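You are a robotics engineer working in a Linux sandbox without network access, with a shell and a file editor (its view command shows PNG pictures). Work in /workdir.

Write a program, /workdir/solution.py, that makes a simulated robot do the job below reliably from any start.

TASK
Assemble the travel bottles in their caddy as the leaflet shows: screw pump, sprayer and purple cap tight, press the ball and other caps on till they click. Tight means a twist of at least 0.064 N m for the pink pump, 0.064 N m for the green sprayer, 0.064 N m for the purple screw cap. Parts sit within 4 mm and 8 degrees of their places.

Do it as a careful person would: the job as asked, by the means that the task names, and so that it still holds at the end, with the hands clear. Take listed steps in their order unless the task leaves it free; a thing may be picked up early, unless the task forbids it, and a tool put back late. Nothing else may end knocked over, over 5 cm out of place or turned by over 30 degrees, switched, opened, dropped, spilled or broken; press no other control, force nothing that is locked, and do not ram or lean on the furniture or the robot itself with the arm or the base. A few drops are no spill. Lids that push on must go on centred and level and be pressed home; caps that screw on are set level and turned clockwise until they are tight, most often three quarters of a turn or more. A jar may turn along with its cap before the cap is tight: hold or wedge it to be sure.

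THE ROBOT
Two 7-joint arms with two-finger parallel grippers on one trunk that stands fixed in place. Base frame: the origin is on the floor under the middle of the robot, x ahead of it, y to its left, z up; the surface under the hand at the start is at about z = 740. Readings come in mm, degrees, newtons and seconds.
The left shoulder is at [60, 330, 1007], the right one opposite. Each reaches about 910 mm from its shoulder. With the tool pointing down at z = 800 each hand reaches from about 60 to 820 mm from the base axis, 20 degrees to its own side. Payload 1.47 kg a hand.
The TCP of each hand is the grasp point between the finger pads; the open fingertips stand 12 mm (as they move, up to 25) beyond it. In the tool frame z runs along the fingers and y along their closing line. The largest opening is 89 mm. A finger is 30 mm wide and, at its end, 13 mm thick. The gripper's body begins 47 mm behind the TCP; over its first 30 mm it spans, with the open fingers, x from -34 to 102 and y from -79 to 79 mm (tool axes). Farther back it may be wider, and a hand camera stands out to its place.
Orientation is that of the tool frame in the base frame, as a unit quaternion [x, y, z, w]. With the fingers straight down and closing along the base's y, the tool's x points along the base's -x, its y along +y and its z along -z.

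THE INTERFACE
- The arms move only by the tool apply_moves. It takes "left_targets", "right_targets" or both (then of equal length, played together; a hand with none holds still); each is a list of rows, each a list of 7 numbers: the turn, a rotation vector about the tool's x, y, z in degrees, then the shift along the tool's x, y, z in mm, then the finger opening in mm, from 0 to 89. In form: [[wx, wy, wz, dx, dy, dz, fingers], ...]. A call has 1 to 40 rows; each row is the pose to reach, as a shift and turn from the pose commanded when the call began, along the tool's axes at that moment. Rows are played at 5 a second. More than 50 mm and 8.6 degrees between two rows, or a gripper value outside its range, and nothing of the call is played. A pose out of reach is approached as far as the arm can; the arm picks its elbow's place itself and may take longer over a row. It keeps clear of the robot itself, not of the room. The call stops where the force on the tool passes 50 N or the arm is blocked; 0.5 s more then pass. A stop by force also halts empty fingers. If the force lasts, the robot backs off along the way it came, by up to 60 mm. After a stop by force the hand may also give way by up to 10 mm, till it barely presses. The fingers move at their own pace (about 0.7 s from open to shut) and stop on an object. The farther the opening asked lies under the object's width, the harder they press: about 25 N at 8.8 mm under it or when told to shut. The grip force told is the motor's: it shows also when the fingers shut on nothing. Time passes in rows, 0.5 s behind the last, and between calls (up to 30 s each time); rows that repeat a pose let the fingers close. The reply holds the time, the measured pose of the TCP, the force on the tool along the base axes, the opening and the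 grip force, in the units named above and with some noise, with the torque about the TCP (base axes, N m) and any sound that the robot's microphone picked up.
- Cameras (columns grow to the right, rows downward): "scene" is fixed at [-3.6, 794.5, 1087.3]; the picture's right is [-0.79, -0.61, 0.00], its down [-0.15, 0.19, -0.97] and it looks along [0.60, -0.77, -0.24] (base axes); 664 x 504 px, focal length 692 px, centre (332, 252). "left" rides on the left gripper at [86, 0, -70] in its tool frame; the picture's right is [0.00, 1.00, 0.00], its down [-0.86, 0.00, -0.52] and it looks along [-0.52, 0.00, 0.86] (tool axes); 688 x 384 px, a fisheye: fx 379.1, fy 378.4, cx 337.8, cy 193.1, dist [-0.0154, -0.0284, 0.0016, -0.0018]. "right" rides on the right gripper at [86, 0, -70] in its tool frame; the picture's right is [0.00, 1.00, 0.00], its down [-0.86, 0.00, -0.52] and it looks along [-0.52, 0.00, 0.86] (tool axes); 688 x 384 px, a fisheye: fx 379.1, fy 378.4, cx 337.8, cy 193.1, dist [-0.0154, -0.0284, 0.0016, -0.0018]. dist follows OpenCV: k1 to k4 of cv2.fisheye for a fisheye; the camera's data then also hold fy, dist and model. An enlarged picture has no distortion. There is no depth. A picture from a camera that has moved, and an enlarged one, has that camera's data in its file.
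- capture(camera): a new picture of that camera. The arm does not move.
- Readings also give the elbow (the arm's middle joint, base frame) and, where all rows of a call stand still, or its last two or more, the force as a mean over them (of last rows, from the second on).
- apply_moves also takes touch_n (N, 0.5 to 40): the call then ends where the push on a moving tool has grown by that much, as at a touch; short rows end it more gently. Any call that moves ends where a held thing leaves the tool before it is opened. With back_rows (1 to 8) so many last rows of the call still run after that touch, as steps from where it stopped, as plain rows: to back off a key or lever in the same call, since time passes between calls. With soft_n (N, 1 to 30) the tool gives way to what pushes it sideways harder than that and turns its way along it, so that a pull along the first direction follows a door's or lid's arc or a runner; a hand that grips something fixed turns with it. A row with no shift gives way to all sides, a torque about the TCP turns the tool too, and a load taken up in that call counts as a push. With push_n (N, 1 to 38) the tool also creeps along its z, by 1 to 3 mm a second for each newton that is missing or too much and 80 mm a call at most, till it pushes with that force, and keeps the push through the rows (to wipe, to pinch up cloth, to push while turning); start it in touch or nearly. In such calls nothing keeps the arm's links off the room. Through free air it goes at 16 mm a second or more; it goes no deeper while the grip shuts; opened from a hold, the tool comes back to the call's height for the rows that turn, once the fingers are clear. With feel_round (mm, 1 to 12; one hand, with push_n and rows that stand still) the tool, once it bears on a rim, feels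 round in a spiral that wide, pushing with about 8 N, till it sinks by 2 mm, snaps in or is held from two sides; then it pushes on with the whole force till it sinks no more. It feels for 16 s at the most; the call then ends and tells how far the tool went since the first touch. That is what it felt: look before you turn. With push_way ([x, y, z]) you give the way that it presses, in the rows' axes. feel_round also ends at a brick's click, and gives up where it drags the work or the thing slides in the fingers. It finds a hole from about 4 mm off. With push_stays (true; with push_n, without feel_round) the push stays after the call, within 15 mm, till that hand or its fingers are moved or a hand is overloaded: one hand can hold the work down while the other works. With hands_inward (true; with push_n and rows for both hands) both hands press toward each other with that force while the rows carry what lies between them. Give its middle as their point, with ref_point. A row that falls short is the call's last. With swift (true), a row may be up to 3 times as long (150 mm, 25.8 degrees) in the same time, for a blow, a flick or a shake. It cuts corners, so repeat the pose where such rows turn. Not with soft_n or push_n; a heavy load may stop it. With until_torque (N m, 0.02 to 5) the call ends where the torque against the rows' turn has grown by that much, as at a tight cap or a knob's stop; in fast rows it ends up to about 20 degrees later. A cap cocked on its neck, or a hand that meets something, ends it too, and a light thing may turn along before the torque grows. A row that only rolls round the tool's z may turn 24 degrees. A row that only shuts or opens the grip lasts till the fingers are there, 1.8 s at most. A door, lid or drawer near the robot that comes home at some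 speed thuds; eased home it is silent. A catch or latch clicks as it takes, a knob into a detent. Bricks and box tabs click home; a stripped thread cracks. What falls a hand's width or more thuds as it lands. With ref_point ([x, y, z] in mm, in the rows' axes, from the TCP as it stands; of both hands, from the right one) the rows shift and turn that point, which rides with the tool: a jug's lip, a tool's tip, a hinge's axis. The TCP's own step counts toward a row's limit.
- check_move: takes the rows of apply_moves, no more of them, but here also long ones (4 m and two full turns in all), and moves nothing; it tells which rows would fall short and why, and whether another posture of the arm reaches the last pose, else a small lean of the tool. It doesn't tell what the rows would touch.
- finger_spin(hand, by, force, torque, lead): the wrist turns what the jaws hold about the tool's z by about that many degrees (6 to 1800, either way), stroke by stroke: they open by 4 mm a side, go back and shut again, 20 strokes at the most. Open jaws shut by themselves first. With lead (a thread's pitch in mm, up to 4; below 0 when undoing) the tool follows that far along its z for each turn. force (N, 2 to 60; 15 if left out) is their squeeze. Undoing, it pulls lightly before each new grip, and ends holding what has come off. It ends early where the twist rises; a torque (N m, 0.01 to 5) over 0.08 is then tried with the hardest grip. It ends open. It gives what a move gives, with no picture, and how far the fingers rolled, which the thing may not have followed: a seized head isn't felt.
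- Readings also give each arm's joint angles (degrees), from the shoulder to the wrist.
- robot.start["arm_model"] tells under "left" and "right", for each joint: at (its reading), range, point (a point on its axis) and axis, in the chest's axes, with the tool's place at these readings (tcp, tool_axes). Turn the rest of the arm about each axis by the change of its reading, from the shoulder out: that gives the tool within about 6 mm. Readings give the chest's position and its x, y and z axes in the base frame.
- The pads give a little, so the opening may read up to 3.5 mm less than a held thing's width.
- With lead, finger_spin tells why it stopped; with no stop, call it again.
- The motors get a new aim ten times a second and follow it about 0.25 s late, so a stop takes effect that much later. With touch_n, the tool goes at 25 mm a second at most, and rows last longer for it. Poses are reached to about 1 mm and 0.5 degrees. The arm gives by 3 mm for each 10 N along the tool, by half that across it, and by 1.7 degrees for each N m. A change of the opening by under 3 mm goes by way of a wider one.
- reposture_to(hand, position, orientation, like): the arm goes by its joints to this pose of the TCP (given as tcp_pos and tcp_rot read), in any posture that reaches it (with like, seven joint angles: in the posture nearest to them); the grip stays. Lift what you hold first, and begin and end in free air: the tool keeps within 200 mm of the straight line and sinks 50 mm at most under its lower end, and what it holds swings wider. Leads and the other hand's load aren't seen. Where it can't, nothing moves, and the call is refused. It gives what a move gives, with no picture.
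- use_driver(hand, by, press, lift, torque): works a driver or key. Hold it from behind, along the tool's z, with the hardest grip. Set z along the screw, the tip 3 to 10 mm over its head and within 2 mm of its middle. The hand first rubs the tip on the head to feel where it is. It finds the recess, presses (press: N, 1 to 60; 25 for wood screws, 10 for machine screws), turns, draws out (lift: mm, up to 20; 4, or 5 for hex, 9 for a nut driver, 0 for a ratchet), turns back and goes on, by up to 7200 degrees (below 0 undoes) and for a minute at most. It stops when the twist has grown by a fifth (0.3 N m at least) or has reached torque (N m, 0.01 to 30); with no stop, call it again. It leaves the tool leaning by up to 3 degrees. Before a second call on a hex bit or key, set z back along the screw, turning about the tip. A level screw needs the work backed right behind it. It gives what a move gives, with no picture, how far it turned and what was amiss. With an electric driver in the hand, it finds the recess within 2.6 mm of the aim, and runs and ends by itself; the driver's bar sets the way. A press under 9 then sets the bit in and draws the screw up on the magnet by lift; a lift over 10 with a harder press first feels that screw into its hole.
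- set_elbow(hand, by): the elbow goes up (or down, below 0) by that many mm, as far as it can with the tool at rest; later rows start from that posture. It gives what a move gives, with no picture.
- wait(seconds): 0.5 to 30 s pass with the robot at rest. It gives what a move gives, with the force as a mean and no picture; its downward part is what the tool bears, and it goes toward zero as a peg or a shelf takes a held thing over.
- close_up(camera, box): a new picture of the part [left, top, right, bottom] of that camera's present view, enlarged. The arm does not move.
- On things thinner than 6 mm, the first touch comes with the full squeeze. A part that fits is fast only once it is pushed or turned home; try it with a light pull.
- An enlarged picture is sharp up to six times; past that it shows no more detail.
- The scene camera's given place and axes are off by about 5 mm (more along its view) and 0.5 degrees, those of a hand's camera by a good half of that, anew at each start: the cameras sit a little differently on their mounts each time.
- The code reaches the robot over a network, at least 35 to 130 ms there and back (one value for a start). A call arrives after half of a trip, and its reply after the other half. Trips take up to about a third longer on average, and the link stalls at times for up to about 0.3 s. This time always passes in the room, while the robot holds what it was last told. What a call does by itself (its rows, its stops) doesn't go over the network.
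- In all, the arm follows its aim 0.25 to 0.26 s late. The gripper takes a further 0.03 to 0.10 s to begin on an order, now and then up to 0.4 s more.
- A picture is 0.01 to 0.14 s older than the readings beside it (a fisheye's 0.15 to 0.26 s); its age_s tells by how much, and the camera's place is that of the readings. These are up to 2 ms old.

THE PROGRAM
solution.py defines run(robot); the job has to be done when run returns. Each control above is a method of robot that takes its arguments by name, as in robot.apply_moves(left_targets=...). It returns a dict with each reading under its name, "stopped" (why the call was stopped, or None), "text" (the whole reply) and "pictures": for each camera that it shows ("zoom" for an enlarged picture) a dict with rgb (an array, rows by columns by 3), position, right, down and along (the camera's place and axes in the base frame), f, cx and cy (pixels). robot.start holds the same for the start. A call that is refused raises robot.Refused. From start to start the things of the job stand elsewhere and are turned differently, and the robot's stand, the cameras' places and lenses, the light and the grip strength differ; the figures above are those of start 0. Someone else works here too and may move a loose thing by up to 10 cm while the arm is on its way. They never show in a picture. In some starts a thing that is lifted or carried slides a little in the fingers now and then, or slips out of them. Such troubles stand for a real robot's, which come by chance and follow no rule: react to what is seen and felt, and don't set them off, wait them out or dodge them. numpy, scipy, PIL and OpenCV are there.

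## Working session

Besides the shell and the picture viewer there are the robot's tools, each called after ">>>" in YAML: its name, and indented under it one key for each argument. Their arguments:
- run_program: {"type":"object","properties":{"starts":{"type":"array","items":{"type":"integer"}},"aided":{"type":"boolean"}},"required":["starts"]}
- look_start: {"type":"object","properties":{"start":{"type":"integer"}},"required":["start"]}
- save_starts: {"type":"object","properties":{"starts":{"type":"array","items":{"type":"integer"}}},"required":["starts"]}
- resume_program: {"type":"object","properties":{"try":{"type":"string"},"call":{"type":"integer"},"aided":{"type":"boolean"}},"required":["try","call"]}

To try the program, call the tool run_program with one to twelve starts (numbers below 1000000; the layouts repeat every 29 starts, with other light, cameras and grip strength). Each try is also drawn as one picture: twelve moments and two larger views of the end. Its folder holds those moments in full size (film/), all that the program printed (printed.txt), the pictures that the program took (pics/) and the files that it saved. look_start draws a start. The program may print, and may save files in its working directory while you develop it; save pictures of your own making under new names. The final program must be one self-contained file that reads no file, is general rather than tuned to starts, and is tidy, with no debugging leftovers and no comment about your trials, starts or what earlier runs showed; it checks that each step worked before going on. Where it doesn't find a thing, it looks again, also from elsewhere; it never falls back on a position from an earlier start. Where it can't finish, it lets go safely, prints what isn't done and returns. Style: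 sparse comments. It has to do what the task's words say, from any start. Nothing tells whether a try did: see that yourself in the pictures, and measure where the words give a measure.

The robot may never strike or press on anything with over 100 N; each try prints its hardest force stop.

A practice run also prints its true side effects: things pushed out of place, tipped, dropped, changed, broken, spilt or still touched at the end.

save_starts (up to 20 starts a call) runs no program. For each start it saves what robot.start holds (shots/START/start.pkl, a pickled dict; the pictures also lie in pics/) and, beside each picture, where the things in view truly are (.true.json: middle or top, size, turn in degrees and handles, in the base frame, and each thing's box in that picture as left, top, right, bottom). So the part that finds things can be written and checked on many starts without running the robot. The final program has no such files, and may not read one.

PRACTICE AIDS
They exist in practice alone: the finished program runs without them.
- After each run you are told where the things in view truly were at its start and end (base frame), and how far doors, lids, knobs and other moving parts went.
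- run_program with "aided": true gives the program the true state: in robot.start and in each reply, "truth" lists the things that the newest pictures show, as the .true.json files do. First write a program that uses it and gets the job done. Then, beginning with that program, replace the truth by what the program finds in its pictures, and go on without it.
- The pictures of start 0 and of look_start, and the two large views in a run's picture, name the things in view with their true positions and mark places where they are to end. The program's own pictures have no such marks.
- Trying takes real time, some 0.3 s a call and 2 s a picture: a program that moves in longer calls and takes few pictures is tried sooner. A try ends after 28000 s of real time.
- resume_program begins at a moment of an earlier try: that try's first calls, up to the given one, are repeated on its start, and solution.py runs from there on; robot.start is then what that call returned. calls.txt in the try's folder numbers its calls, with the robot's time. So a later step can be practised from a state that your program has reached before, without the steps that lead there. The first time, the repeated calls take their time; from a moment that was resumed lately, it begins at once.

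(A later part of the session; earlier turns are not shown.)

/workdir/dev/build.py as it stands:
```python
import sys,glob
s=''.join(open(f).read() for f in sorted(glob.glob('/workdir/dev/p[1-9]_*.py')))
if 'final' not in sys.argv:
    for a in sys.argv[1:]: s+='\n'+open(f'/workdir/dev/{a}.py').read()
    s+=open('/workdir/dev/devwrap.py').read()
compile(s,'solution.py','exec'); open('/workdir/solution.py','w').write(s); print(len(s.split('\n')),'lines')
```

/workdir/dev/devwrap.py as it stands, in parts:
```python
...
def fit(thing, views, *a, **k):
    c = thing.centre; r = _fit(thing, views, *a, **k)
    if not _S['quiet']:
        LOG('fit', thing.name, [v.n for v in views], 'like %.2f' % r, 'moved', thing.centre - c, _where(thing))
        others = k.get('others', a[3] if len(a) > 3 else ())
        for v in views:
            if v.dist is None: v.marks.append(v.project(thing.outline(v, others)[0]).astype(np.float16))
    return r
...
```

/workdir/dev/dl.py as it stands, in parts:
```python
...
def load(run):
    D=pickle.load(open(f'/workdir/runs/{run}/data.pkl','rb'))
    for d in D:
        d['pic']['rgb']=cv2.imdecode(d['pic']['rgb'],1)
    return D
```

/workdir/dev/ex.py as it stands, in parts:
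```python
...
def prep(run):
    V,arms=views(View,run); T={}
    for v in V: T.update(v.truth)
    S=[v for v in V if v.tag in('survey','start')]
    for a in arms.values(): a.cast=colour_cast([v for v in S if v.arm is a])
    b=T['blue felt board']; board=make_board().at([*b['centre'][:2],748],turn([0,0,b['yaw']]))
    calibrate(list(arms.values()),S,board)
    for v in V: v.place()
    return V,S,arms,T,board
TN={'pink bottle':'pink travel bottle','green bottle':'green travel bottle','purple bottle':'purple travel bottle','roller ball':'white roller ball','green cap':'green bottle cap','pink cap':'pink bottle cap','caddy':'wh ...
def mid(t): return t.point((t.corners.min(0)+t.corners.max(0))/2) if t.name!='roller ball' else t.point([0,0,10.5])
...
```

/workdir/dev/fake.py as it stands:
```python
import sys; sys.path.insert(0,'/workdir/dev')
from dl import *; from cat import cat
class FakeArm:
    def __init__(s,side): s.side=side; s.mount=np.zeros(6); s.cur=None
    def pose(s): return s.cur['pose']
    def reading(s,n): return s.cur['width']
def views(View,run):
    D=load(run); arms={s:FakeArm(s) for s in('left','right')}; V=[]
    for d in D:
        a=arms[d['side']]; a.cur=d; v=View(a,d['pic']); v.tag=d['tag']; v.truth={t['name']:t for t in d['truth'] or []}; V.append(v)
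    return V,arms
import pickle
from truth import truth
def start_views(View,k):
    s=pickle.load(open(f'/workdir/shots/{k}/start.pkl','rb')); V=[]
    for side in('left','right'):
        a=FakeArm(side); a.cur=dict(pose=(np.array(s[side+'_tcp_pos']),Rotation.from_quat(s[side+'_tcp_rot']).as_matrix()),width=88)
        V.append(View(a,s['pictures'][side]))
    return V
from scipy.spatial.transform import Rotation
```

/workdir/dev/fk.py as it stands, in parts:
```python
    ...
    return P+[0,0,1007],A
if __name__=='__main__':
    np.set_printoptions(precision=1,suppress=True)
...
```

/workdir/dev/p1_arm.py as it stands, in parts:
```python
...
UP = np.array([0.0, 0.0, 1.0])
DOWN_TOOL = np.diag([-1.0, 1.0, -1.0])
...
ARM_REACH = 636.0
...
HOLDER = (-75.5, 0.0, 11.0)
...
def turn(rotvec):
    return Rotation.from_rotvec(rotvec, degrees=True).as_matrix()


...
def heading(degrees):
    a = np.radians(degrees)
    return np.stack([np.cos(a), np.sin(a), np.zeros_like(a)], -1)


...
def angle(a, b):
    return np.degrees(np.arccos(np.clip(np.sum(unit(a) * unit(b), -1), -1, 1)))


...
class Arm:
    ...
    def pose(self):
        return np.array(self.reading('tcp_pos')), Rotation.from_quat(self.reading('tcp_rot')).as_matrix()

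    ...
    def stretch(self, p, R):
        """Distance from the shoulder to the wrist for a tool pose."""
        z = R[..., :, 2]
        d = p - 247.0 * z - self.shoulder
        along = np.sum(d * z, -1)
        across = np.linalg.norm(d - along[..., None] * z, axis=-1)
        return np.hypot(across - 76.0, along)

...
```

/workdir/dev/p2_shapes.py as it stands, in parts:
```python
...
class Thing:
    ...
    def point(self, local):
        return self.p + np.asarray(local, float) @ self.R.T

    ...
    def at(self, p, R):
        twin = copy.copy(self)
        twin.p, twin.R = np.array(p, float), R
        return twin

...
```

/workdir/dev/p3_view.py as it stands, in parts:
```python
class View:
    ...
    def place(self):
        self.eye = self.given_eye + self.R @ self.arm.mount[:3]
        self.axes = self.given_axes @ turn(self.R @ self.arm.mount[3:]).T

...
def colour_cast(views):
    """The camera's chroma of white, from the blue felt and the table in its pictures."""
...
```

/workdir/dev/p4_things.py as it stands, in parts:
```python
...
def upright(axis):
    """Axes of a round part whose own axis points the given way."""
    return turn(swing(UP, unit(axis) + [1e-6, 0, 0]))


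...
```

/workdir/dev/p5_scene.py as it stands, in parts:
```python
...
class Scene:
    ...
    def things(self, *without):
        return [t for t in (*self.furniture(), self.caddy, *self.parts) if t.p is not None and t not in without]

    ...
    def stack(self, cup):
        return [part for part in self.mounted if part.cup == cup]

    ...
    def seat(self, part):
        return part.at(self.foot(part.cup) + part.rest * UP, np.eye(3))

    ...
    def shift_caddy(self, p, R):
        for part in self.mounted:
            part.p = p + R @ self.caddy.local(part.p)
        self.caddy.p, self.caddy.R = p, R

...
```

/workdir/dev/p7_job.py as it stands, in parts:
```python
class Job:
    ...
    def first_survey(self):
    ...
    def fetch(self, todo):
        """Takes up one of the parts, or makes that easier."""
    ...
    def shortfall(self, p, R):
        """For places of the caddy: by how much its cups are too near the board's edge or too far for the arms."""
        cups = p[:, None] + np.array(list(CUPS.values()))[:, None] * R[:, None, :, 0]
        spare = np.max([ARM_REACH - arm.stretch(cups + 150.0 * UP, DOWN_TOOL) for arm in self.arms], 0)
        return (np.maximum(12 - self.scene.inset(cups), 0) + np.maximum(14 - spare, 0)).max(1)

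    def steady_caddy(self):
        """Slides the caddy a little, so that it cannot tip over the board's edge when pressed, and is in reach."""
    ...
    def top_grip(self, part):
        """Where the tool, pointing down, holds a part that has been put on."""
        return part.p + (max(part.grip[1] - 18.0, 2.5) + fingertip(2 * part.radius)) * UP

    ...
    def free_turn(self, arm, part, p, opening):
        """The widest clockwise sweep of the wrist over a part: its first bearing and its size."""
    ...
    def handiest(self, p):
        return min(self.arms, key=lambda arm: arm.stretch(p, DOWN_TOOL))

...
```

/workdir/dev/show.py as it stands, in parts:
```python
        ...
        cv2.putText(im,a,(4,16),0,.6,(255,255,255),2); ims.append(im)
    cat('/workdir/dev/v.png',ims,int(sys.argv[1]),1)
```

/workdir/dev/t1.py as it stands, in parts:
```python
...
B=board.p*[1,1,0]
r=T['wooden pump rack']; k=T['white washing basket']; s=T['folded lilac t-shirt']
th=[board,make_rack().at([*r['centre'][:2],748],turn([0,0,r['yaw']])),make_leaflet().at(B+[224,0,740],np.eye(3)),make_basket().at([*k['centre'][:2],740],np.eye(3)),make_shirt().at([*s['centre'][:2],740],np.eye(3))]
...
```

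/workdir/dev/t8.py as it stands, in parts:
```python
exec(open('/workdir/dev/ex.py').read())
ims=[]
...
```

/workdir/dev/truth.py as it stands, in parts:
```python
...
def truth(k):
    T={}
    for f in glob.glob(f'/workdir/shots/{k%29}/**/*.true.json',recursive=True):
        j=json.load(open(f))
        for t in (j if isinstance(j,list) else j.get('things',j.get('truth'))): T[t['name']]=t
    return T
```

```bash
cd /workdir/dev; cat > plan_all.py <<'E'
exec(open('/workdir/dev/ex.py').read())
import os
class Rob:
    Refused=KeyError
    def __init__(s,k): s.start=pickle.load(open(f'/workdir/shots/{k}/start.pkl','rb'))
    def check_move(s,**k): return {'text':''}
def setup(k):
    job=Job(Rob(k)); sc=job.scene; T=truth(k); V=[a.first_view for a in job.arms]
    for a in job.arms: a.cast=colour_cast(V)
    def put(t,name,z,dyaw=0,off=(0,0,0)):
        q=T[name]; t.R=turn([0,0,q['yaw']+dyaw]); t.p=np.array([*q['centre'][:2],z])-t.R@off
    put(sc.board,'blue felt board',748); put(sc.rack,'wooden pump rack',748); put(sc.caddy,'white bottle caddy',748)
    if 'travel bottle leaflet' in T: put(sc.leaflet,'travel bottle leaflet',740,90,(96,0,0))
    else: sc.leaflet.p=sc.board.p+[235,20,-8]
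    sc.basket.p=sc.board.p+[90,475,-8]; sc.shirt.p=sc.board.p+[40,-495,-8]
    if 'lilac t-shirt' in T: sc.basket.p=np.array([*T['lilac t-shirt']['centre'][:2],740])-[22,8,0]
    if 'folded lilac t-shirt' in T: sc.shirt.p=np.array([*T['folded lilac t-shirt']['centre'][:2],740])
    for part in sc.parts:
        t=T[TN.get(part.name,part.name)]; m=(part.corners.min(0)+part.corners.max(0))/2; best=None
        if part.kind=='ball': part.p=sc.rack.point(HOLDER); continue
        for s in((1,-1) if t['tilt']>5 else (1,)):
            a=np.cos(np.radians(t['tilt']))*UP+np.sin(np.radians(t['tilt']))*heading(np.array(t['yaw']+90.*s)); R=upright(a)
            q=part.at(np.array(t['centre'])-R@m,R); sc_=fit(q.at(q.p,q.R),V,(5,3),4,2)
            if best is None or sc_>best[0]: best=sc_,q
        part.p,part.R=best[1].p,best[1].R
    job.make_room=lambda arm:None
    return job
def desc(found):
    c,h,ch=found
    return '%s c%.1f '%(ch[0].arm.side[0],c)+'/'.join('%.0f'%angle(s.pose(h)[1][:,2],-UP) for s in ch)
def sim(k):
    job=setup(k); sc=job.scene; out=[]; t0=time.process_time()
    job.study=lambda *a:None
    def take(part,found):
        arm=found[2][0].arm; arm.part=part; out.append(f'{part.name}:{desc(found)}'); part.p=None; return arm
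    def put_on(arm):
        p=arm.part; s=sc.seat(p); p.p,p.R=s.p-(p.rest-p.home)*UP,s.R; sc.mounted.append(p); job.finished.append(p); arm.part=None
        if p.screws:
            a=job.handiest(p.p); out.append('turn%d sp%d'%(job.free_turn(a,p,job.top_grip(p),35)[1],ARM_REACH-a.stretch(job.top_grip(p)+45*UP,DOWN_TOOL)))
    def put_down(arm,place): p=arm.part; p.p,p.R=place.p,place.R; arm.part=None; out.append('DOWN')
    def drag(places):
        c=sc.caddy; out.append('DRAG %.0f mm %.0f deg short %.0f->%.0f'%(np.linalg.norm(places[-1].p-c.p),angle(c.R[:,0],places[-1].R[:,0]),job.shortfall(c.p[None],c.R[None])[0],job.shortfall(places[-1].p[None],places[-1].R[None])[0])); sc.shift_caddy(places[-1].p,places[-1].R); return True
    job.take,job.put_on,job.put_down,job.drag=take,put_on,put_down,drag
    job.steady_caddy(); out.append('short %.0f'%job.shortfall(sc.caddy.p[None],sc.caddy.R[None])[0])
    try:
        for step in sc.steps:
            for _ in range(8):
                todo=[p for p in step if p not in job.finished]
                if todo: job.fetch(todo)
    except Trouble as e: out.append('!!! '+str(e))
    print(k,'cpu%.0f'%(time.process_time()-t0),' | '.join(out).replace(' bottle','B').replace('roller ','').replace('screw ','').replace('purple','pu').replace('green','gr').replace('pink','pk'),flush=True)
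if __name__=='__main__':
    for k in sys.argv[1:]: sim(int(k))
E
export OMP_NUM_THREADS=1 OPENBLAS_NUM_THREADS=1; (timeout 550 python3 plan_all.py $(seq 0 2 28) > pa0.txt 2>&1 &) ; timeout 550 python3 plan_all.py $(seq 1 2 27) > pa1.txt 2>&1; sleep 20; cat pa0.txt pa1.txt | sort -n
```

```text
0 cpu18 DRAG 18 mm 0 deg short 17->0 | short 0 | pkB:l c0.0 0/0 | puB:l c0.0 0/0 | grB:l c0.4 3/0 | DOWN | grB:r c2.8 35/55 | pk pump:r c5.3 59/35 | turn225 sp327 | gr sprayer:r c1.0 1/0 | DOWN | gr sprayer:l c5.0 55/35 | turn225 sp274 | ball:l c3.8 0/0 | pu cap:l c1.0 0/0 | turn225 sp216 | gr cap:l c1.1 0/0 | pk cap:l c1.1 0/0
1 cpu15 short 0 | pkB:l c0.0 0/0 | grB:r c0.0 0/0 | puB:l c0.0 0/0 | pk pump:l c5.2 45/45 | turn225 sp242 | gr sprayer:r c5.2 45/45 | turn225 sp213 | ball:l c3.8 0/0 | pu cap:l c1.0 0/0 | turn225 sp176 | gr cap:l c1.1 0/0 | pk cap:r c1.0 0/0
2 cpu12 DRAG 14 mm 0 deg short 11->0 | short 0 | pkB:l c0.0 0/0 | grB:l c0.0 0/0 | puB:l c0.0 0/0 | gr sprayer:l c4.2 15/20 | DOWN | gr sprayer:l c6.4 35/55 | turn225 sp281 | pk pump:l c6.1 48/45 | turn225 sp334 | ball:l c3.8 0/0 | pu cap:l c1.0 0/0 | turn225 sp223 | gr cap:l c1.1 0/0 | pk cap:l c1.0 0/0
3 cpu23 DRAG 4 mm 8 deg short 12->0 | short 0 | grB:l c0.0 0/0 | puB:r c0.9 0/0 | pkB:l c1.8 20/20 | DOWN | pkB:l c2.7 35/55 | pk pump:l c1.0 15/0 | DOWN | pk pump:l c4.8 55/35 | turn225 sp245 | gr sprayer:l c2.6 4/20 | DOWN | gr sprayer:l c4.8 55/35 | turn225 sp286 | ball:l c3.8 0/0 | pu cap:r c1.0 0/0 | turn225 sp318 | gr cap:r c1.1 0/0 | pk cap:l c1.0 0/0
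4 cpu15 short 0 | pkB:l c0.0 0/0 | grB:l c0.0 0/0 | puB:l c0.0 0/0 | pk pump:l c4.8 55/35 | turn225 sp175 | gr sprayer:l c4.8 55/35 | turn225 sp139 | ball:l c3.8 0/0 | pu cap:l c1.0 0/0 | turn225 sp162 | gr cap:r c1.1 0/0 | pk cap:l c1.1 0/0
5 cpu4 short 0 | pkB:l c0.0 0/0 | grB:l c0.0 0/0 | puB:l c0.0 0/0 | !!! no way to bring the pk pump to its place
6 cpu23 short 12 | grB:l c0.0 0/0 | puB:l c1.6 9/35 | pkB:l c1.7 20/20 | DOWN | pkB:l c2.8 35/55 | pk pump:r c1.4 8/20 | DOWN | pk pump:l c5.3 45/45 | turn225 sp168 | gr sprayer:l c1.2 4/20 | DOWN | gr sprayer:l c4.8 55/35 | turn225 sp159 | ball:r c4.4 0/0 | pu cap:r c1.0 0/0 | turn225 sp205 | gr cap:l c2.0 0/0 | pk cap:r c1.0 0/0
7 cpu18 short 0 | pkB:l c0.0 0/0 | grB:l c0.0 0/0 | puB:l c0.0 0/0 | pk pump:l c2.7 5/20 | DOWN | pk pump:r c5.0 55/35 | turn225 sp138 | gr sprayer:r c4.2 15/20 | DOWN | gr sprayer:r c4.8 55/35 | turn225 sp176 | ball:r c3.8 0/0 | pu cap:r c1.0 0/0 | turn225 sp219 | pk cap:r c4.7 45/45 | gr cap:r c1.1 0/0
8 cpu17 short 0 | pkB:l c0.0 0/0 | grB:l c0.0 0/0 | puB:l c0.0 0/0 | pk pump:r c7.0 35/55 | turn225 sp89 | gr sprayer:r c1.0 16/0 | DOWN | gr sprayer:l c4.9 55/35 | turn225 sp122 | ball:r c3.8 0/0 | pu cap:r c1.0 0/0 | turn225 sp148 | gr cap:l c1.1 0/0 | pk cap:l c1.0 0/0
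9 cpu6 DRAG 24 mm 0 deg short 22->0 | short 0 | pkB:l c0.0 0/0 | grB:l c0.0 0/0 | puB:l c0.0 0/0 | gr sprayer:r c4.7 55/35 | turn225 sp244 | !!! no way to bring the pk pump to its place
10 cpu26 DRAG 28 mm 0 deg short 25->0 | short 0 | pkB:l c0.0 0/0 | grB:l c0.0 0/0 | puB:l c0.0 0/0 | pk pump:l c3.3 5/20 | DOWN | pk pump:l c5.0 55/35 | turn225 sp336 | gr sprayer:l c1.0 0/0 | DOWN | gr sprayer:l c4.8 55/35 | turn225 sp308 | ball:l c3.8 0/0 | pu cap:l c1.0 0/0 | turn225 sp270 | gr cap:r c5.1 35/55 | pk cap:l c1.1 0/0
11 cpu22 short 0 | pkB:l c0.0 0/0 | grB:l c0.8 20/20 | puB:l c0.0 0/0 | gr sprayer:l c4.8 55/35 | turn225 sp170 | pk pump:l c4.2 4/0 | DOWN | pk pump:l c4.9 55/35 | turn225 sp118 | ball:l c3.8 0/0 | pu cap:l c1.0 0/0 | turn225 sp217 | gr cap:l c1.1 0/0 | pk cap:l c1.1 0/0
12 cpu16 DRAG 16 mm 0 deg short 15->0 | short 0 | pkB:l c0.0 0/0 | grB:l c0.0 0/0 | puB:l c0.0 0/0 | pk pump:l c5.6 63/45 | turn225 sp281 | gr sprayer:r c3.3 15/20 | DOWN | gr sprayer:l c5.1 55/35 | turn225 sp311 | ball:l c3.9 0/0 | pu cap:l c1.0 0/0 | turn225 sp331 | gr cap:l c1.1 0/0 | pk cap:r c1.0 0/0
13 cpu27 short 0 | pkB:l c0.0 0/0 | grB:l c0.0 0/0 | puB:l c0.0 0/0 | pk pump:r c6.7 49/45 | turn225 sp301 | gr sprayer:l c0.8 16/0 | DOWN | gr sprayer:l c4.8 55/35 | turn225 sp264 | ball:l c3.8 0/0 | pu cap:l c1.0 0/0 | turn225 sp249 | gr cap:r c1.1 0/0 | pk cap:l c1.0 0/0
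14 cpu22 DRAG 8 mm 0 deg short 6->0 | short 0 | puB:l c4.5 35/55 | pkB:l c0.0 0/0 | grB:l c0.0 0/0 | pk pump:r c1.3 15/0 | DOWN | gr sprayer:l c6.0 61/45 | turn225 sp207 | pk pump:l c4.8 55/35 | turn225 sp154 | ball:l c3.8 0/0 | pu cap:r c1.0 0/0 | turn225 sp256 | gr cap:l c1.1 0/0 | pk cap:l c1.0 0/0
15 cpu8 DRAG 16 mm 0 deg short 15->0 | short 0 | pkB:l c0.0 0/0 | grB:l c0.0 0/0 | puB:l c0.0 0/0 | pk pump:r c1.1 15/0 | DOWN | pk pump:l c4.9 55/35 | turn225 sp136 | !!! no way to bring the gr sprayer to its place
16 cpu19 short 0 | pkB:l c0.0 0/0 | grB:l c0.0 0/0 | puB:l c0.0 0/0 | pk pump:r c4.7 55/35 | turn225 sp227 | gr sprayer:l c2.6 36/20 | DOWN | gr sprayer:r c4.8 55/35 | turn225 sp239 | ball:l c3.8 0/0 | pu cap:l c1.0 0/0 | turn225 sp270 | gr cap:r c1.1 0/0 | pk cap:l c1.0 0/0
17 cpu15 short 0 | pkB:l c0.0 0/0 | grB:l c0.0 0/0 | puB:l c0.0 0/0 | gr sprayer:l c4.9 55/35 | turn225 sp113 | pk pump:l c0.7 0/0 | DOWN | pk pump:l c4.9 55/35 | turn225 sp146 | ball:l c4.0 0/0 | pu cap:l c1.0 0/0 | turn225 sp73 | gr cap:l c1.1 0/0 | pk cap:l c1.0 0/0
18 cpu11 DRAG 8 mm 0 deg short 8->0 | short 0 | grB:l c0.0 0/0 | puB:l c0.0 0/0 | pkB:l c1.0 20/20 | DOWN | pkB:l c2.7 35/55 | pk pump:r c1.4 16/20 | DOWN | pk pump:l c4.8 55/35 | turn225 sp296 | !!! no way to bring the gr sprayer to its place
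19 cpu4 short 0 | pkB:l c0.0 0/0 | grB:l c0.0 0/0 | puB:l c0.0 0/0 | gr sprayer:l c5.3 45/45 | turn225 sp298 | !!! no way to bring the pk pump to its place
20 cpu23 short 0 | pkB:l c0.0 0/0 | grB:l c0.0 0/0 | puB:l c0.0 0/0 | pk pump:r c0.9 0/0 | DOWN | pk pump:l c4.8 55/35 | turn225 sp292 | gr sprayer:l c1.4 16/20 | DOWN | gr sprayer:r c5.1 55/35 | turn225 sp239 | ball:l c3.8 0/0 | pu cap:l c1.0 0/0 | turn225 sp181 | gr cap:l c1.1 0/0 | pk cap:l c1.0 0/0
21 cpu16 DRAG 20 mm 0 deg short 19->0 | short 0 | pkB:l c0.0 0/0 | grB:l c0.0 0/0 | puB:l c0.0 0/0 | pk pump:l c4.7 55/35 | turn225 sp167 | gr sprayer:r c2.3 15/20 | DOWN | gr sprayer:l c4.8 55/35 | turn225 sp208 | ball:r c3.8 0/0 | pu cap:r c1.0 0/0 | turn225 sp243 | gr cap:r c1.1 0/0 | pk cap:r c1.0 0/0
22 cpu29 short 0 | pkB:l c0.0 0/0 | grB:r c0.0 0/0 | puB:l c0.0 0/0 | pk pump:l c4.3 39/35 | DOWN | pk pump:l c4.8 55/35 | turn225 sp246 | gr sprayer:l c0.7 0/0 | DOWN | gr sprayer:r c4.9 55/35 | turn225 sp220 | ball:l c3.8 0/0 | pu cap:l c1.0 0/0 | turn225 sp187 | gr cap:l c1.1 0/0 | pk cap:r c1.0 0/0
23 cpu18 DRAG 12 mm 0 deg short 11->0 | short 0 | pkB:l c0.0 0/0 | puB:l c0.0 0/0 | grB:r c1.0 20/20 | DOWN | grB:r c2.8 35/55 | pk pump:r c6.9 45/45 | turn225 sp442 | gr sprayer:l c4.7 55/35 | turn225 sp395 | ball:l c3.8 0/0 | pu cap:l c1.0 0/0 | turn225 sp339 | gr cap:l c1.1 0/0 | pk cap:l c1.0 0/0
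24 cpu18 short 0 | pkB:r c0.8 20/20 | grB:l c0.0 0/0 | puB:l c0.0 0/0 | pk pump:r c5.1 42/45 | turn225 sp161 | gr sprayer:r c1.0 16/0 | DOWN | gr sprayer:l c5.3 45/45 | turn225 sp138 | ball:r c3.8 0/0 | pu cap:r c1.0 0/0 | turn225 sp164 | gr cap:r c1.1 0/0 | pk cap:r c1.1 0/0
25 cpu30 DRAG 39 mm 12 deg short 44->0 | short 0 | pkB:l c0.7 0/0 | grB:l c0.0 0/0 | puB:l c0.0 0/0 | pk pump:l c7.0 39/55 | turn225 sp16 | pk cap:r c0.2 0/0 | DOWN | pk cap:l c0.2 0/0 | DOWN | pk cap:l c0.2 0/0 | DOWN | pk cap:l c0.2 0/0 | DOWN | pk cap:l c0.2 0/0 | DOWN | pk cap:l c0.2 0/0 | DOWN | pk cap:l c0.2 0/0 | DOWN | ball:r c3.8 0/0 | pu cap:r c1.8 20/20 | DOWN | pu cap:l c4.3 35/55 | turn225 sp109 | gr cap:r c0.9 0/0 | pk cap:l c2.0 0/0
26 cpu9 short 0 | pkB:l c0.0 0/0 | grB:l c0.0 0/0 | puB:l c0.0 0/0 | pk pump:l c5.2 45/45 | turn225 sp177 | gr sprayer:r c6.1 45/45 | turn225 sp232 | ball:l c3.8 0/0 | pu cap:l c4.3 35/55 | turn225 sp281 | gr cap:l c1.1 0/0 | pk cap:l c1.0 0/0
27 cpu33 short 0 | pkB:l c0.0 0/0 | grB:l c0.0 0/0 | puB:l c0.0 0/0 | pk pump:l c5.1 45/45 | turn225 sp387 | gr sprayer:r c2.2 15/20 | DOWN | gr sprayer:r c4.8 55/35 | turn225 sp337 | ball:l c3.8 0/0 | pu cap:r c1.0 0/0 | turn225 sp281 | pk cap:l c1.0 0/0 | gr cap:r c1.5 20/20 | DOWN | gr cap:r c5.1 35/55
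```

```bash
cd /workdir/dev; cat pa0.txt | tail -1; cat > topmap.py <<'E'
from plan_all import *
def topmap(sc,size=460,extra=()):
    im=np.full((size,size*3//2,3),235,np.uint8); s=size/620; c=sc.board.p
    px=lambda P:np.stack([(c[1]-P[:,1])*s+size*3/4,(c[0]-P[:,0])*s+size/2],1).astype(np.int32)
    col={'white':(255,255,255),'felt':(160,130,100),'wood':(80,150,200),'pink':(150,100,255),'green':(100,200,60),'purple':(200,60,150),'lilac':(220,170,190),None:(200,200,200)}
    for t in [sc.board,*sc.things()]:
        for so in t.body:
            h=cv2.convexHull(px(t.point(so.corners))); cv2.fillConvexPoly(im,h,col[so.colour]); cv2.polylines(im,[h],True,(0,0,0),1)
    return im
if __name__=='__main__':
    ims=[]
    for k in sys.argv[1:]:
        im=topmap(setup(int(k)).scene); cv2.putText(im,k,(5,20),0,.7,(0,0,255),2); ims.append(im)
    cat('/workdir/dev/v.png',ims,2,1)
E
python3 topmap.py 5 9 15 18 19 25 6 2
```

```text
28 cpu20 DRAG 8 mm 0 deg short 5->0 | short 0 | pkB:l c0.0 0/0 | grB:l c0.0 0/0 | puB:l c0.0 0/0 | pk pump:l c5.2 45/45 | turn225 sp241 | gr sprayer:l c0.7 0/0 | DOWN | gr sprayer:r c5.0 55/35 | turn225 sp189 | ball:r c4.5 0/0 | pu cap:r c5.3 45/45 | turn225 sp133 | gr cap:r c5.4 35/55 | pk cap:r c1.0 0/0
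```

View /workdir/dev/v.png

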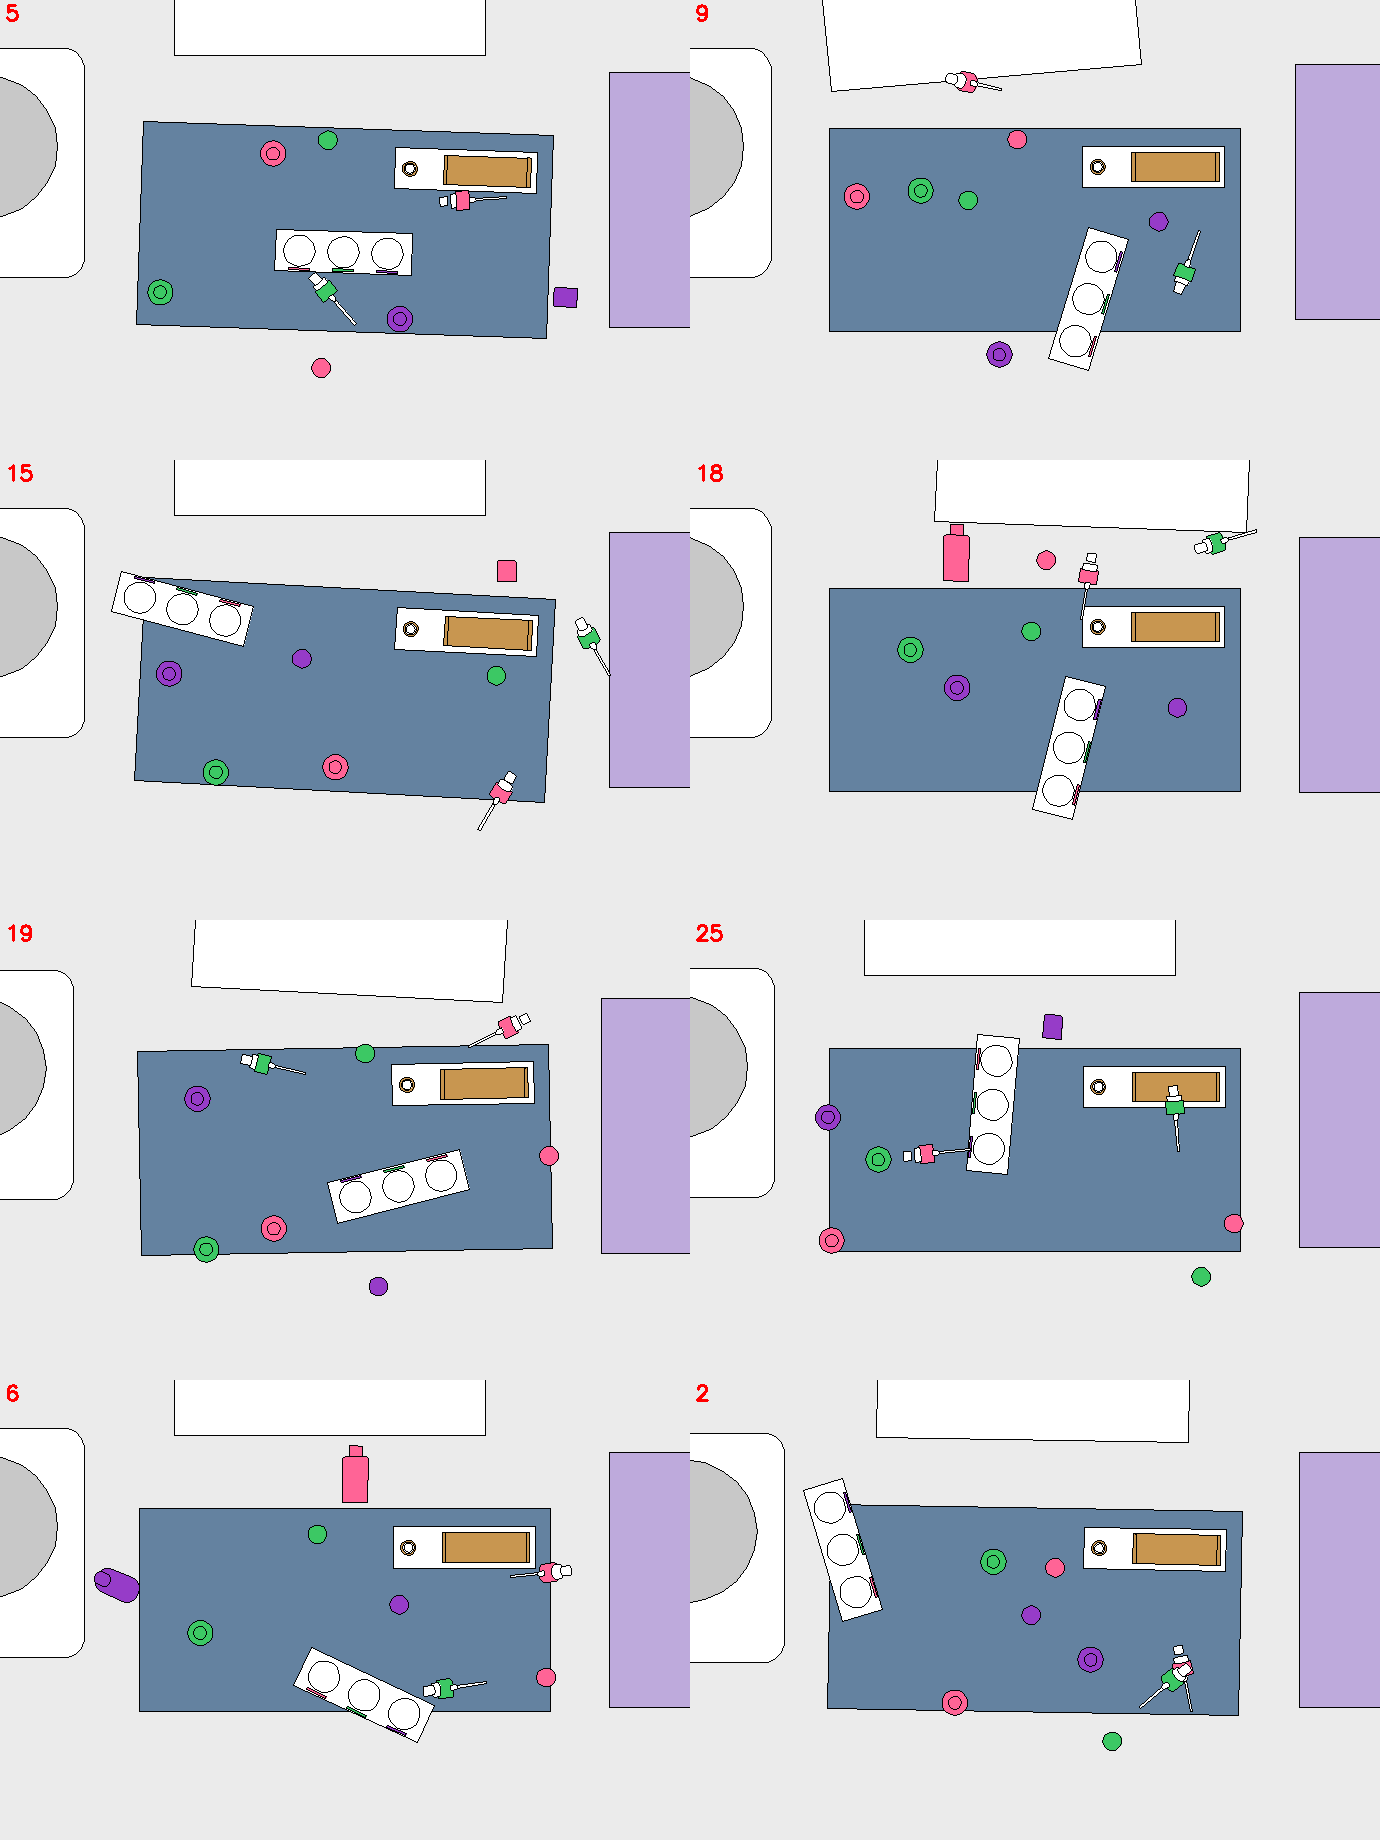

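```bash
cd /workdir/dev; cat x_survey.py; cat > x_survey.py <<'E'

def _w(self):
    self.first_survey()
Job.work = _w
Job.leave = lambda self: None
E
python3 build.py x_survey
```

```text
Job.work = lambda self: self.first_survey()
1753 lines
```

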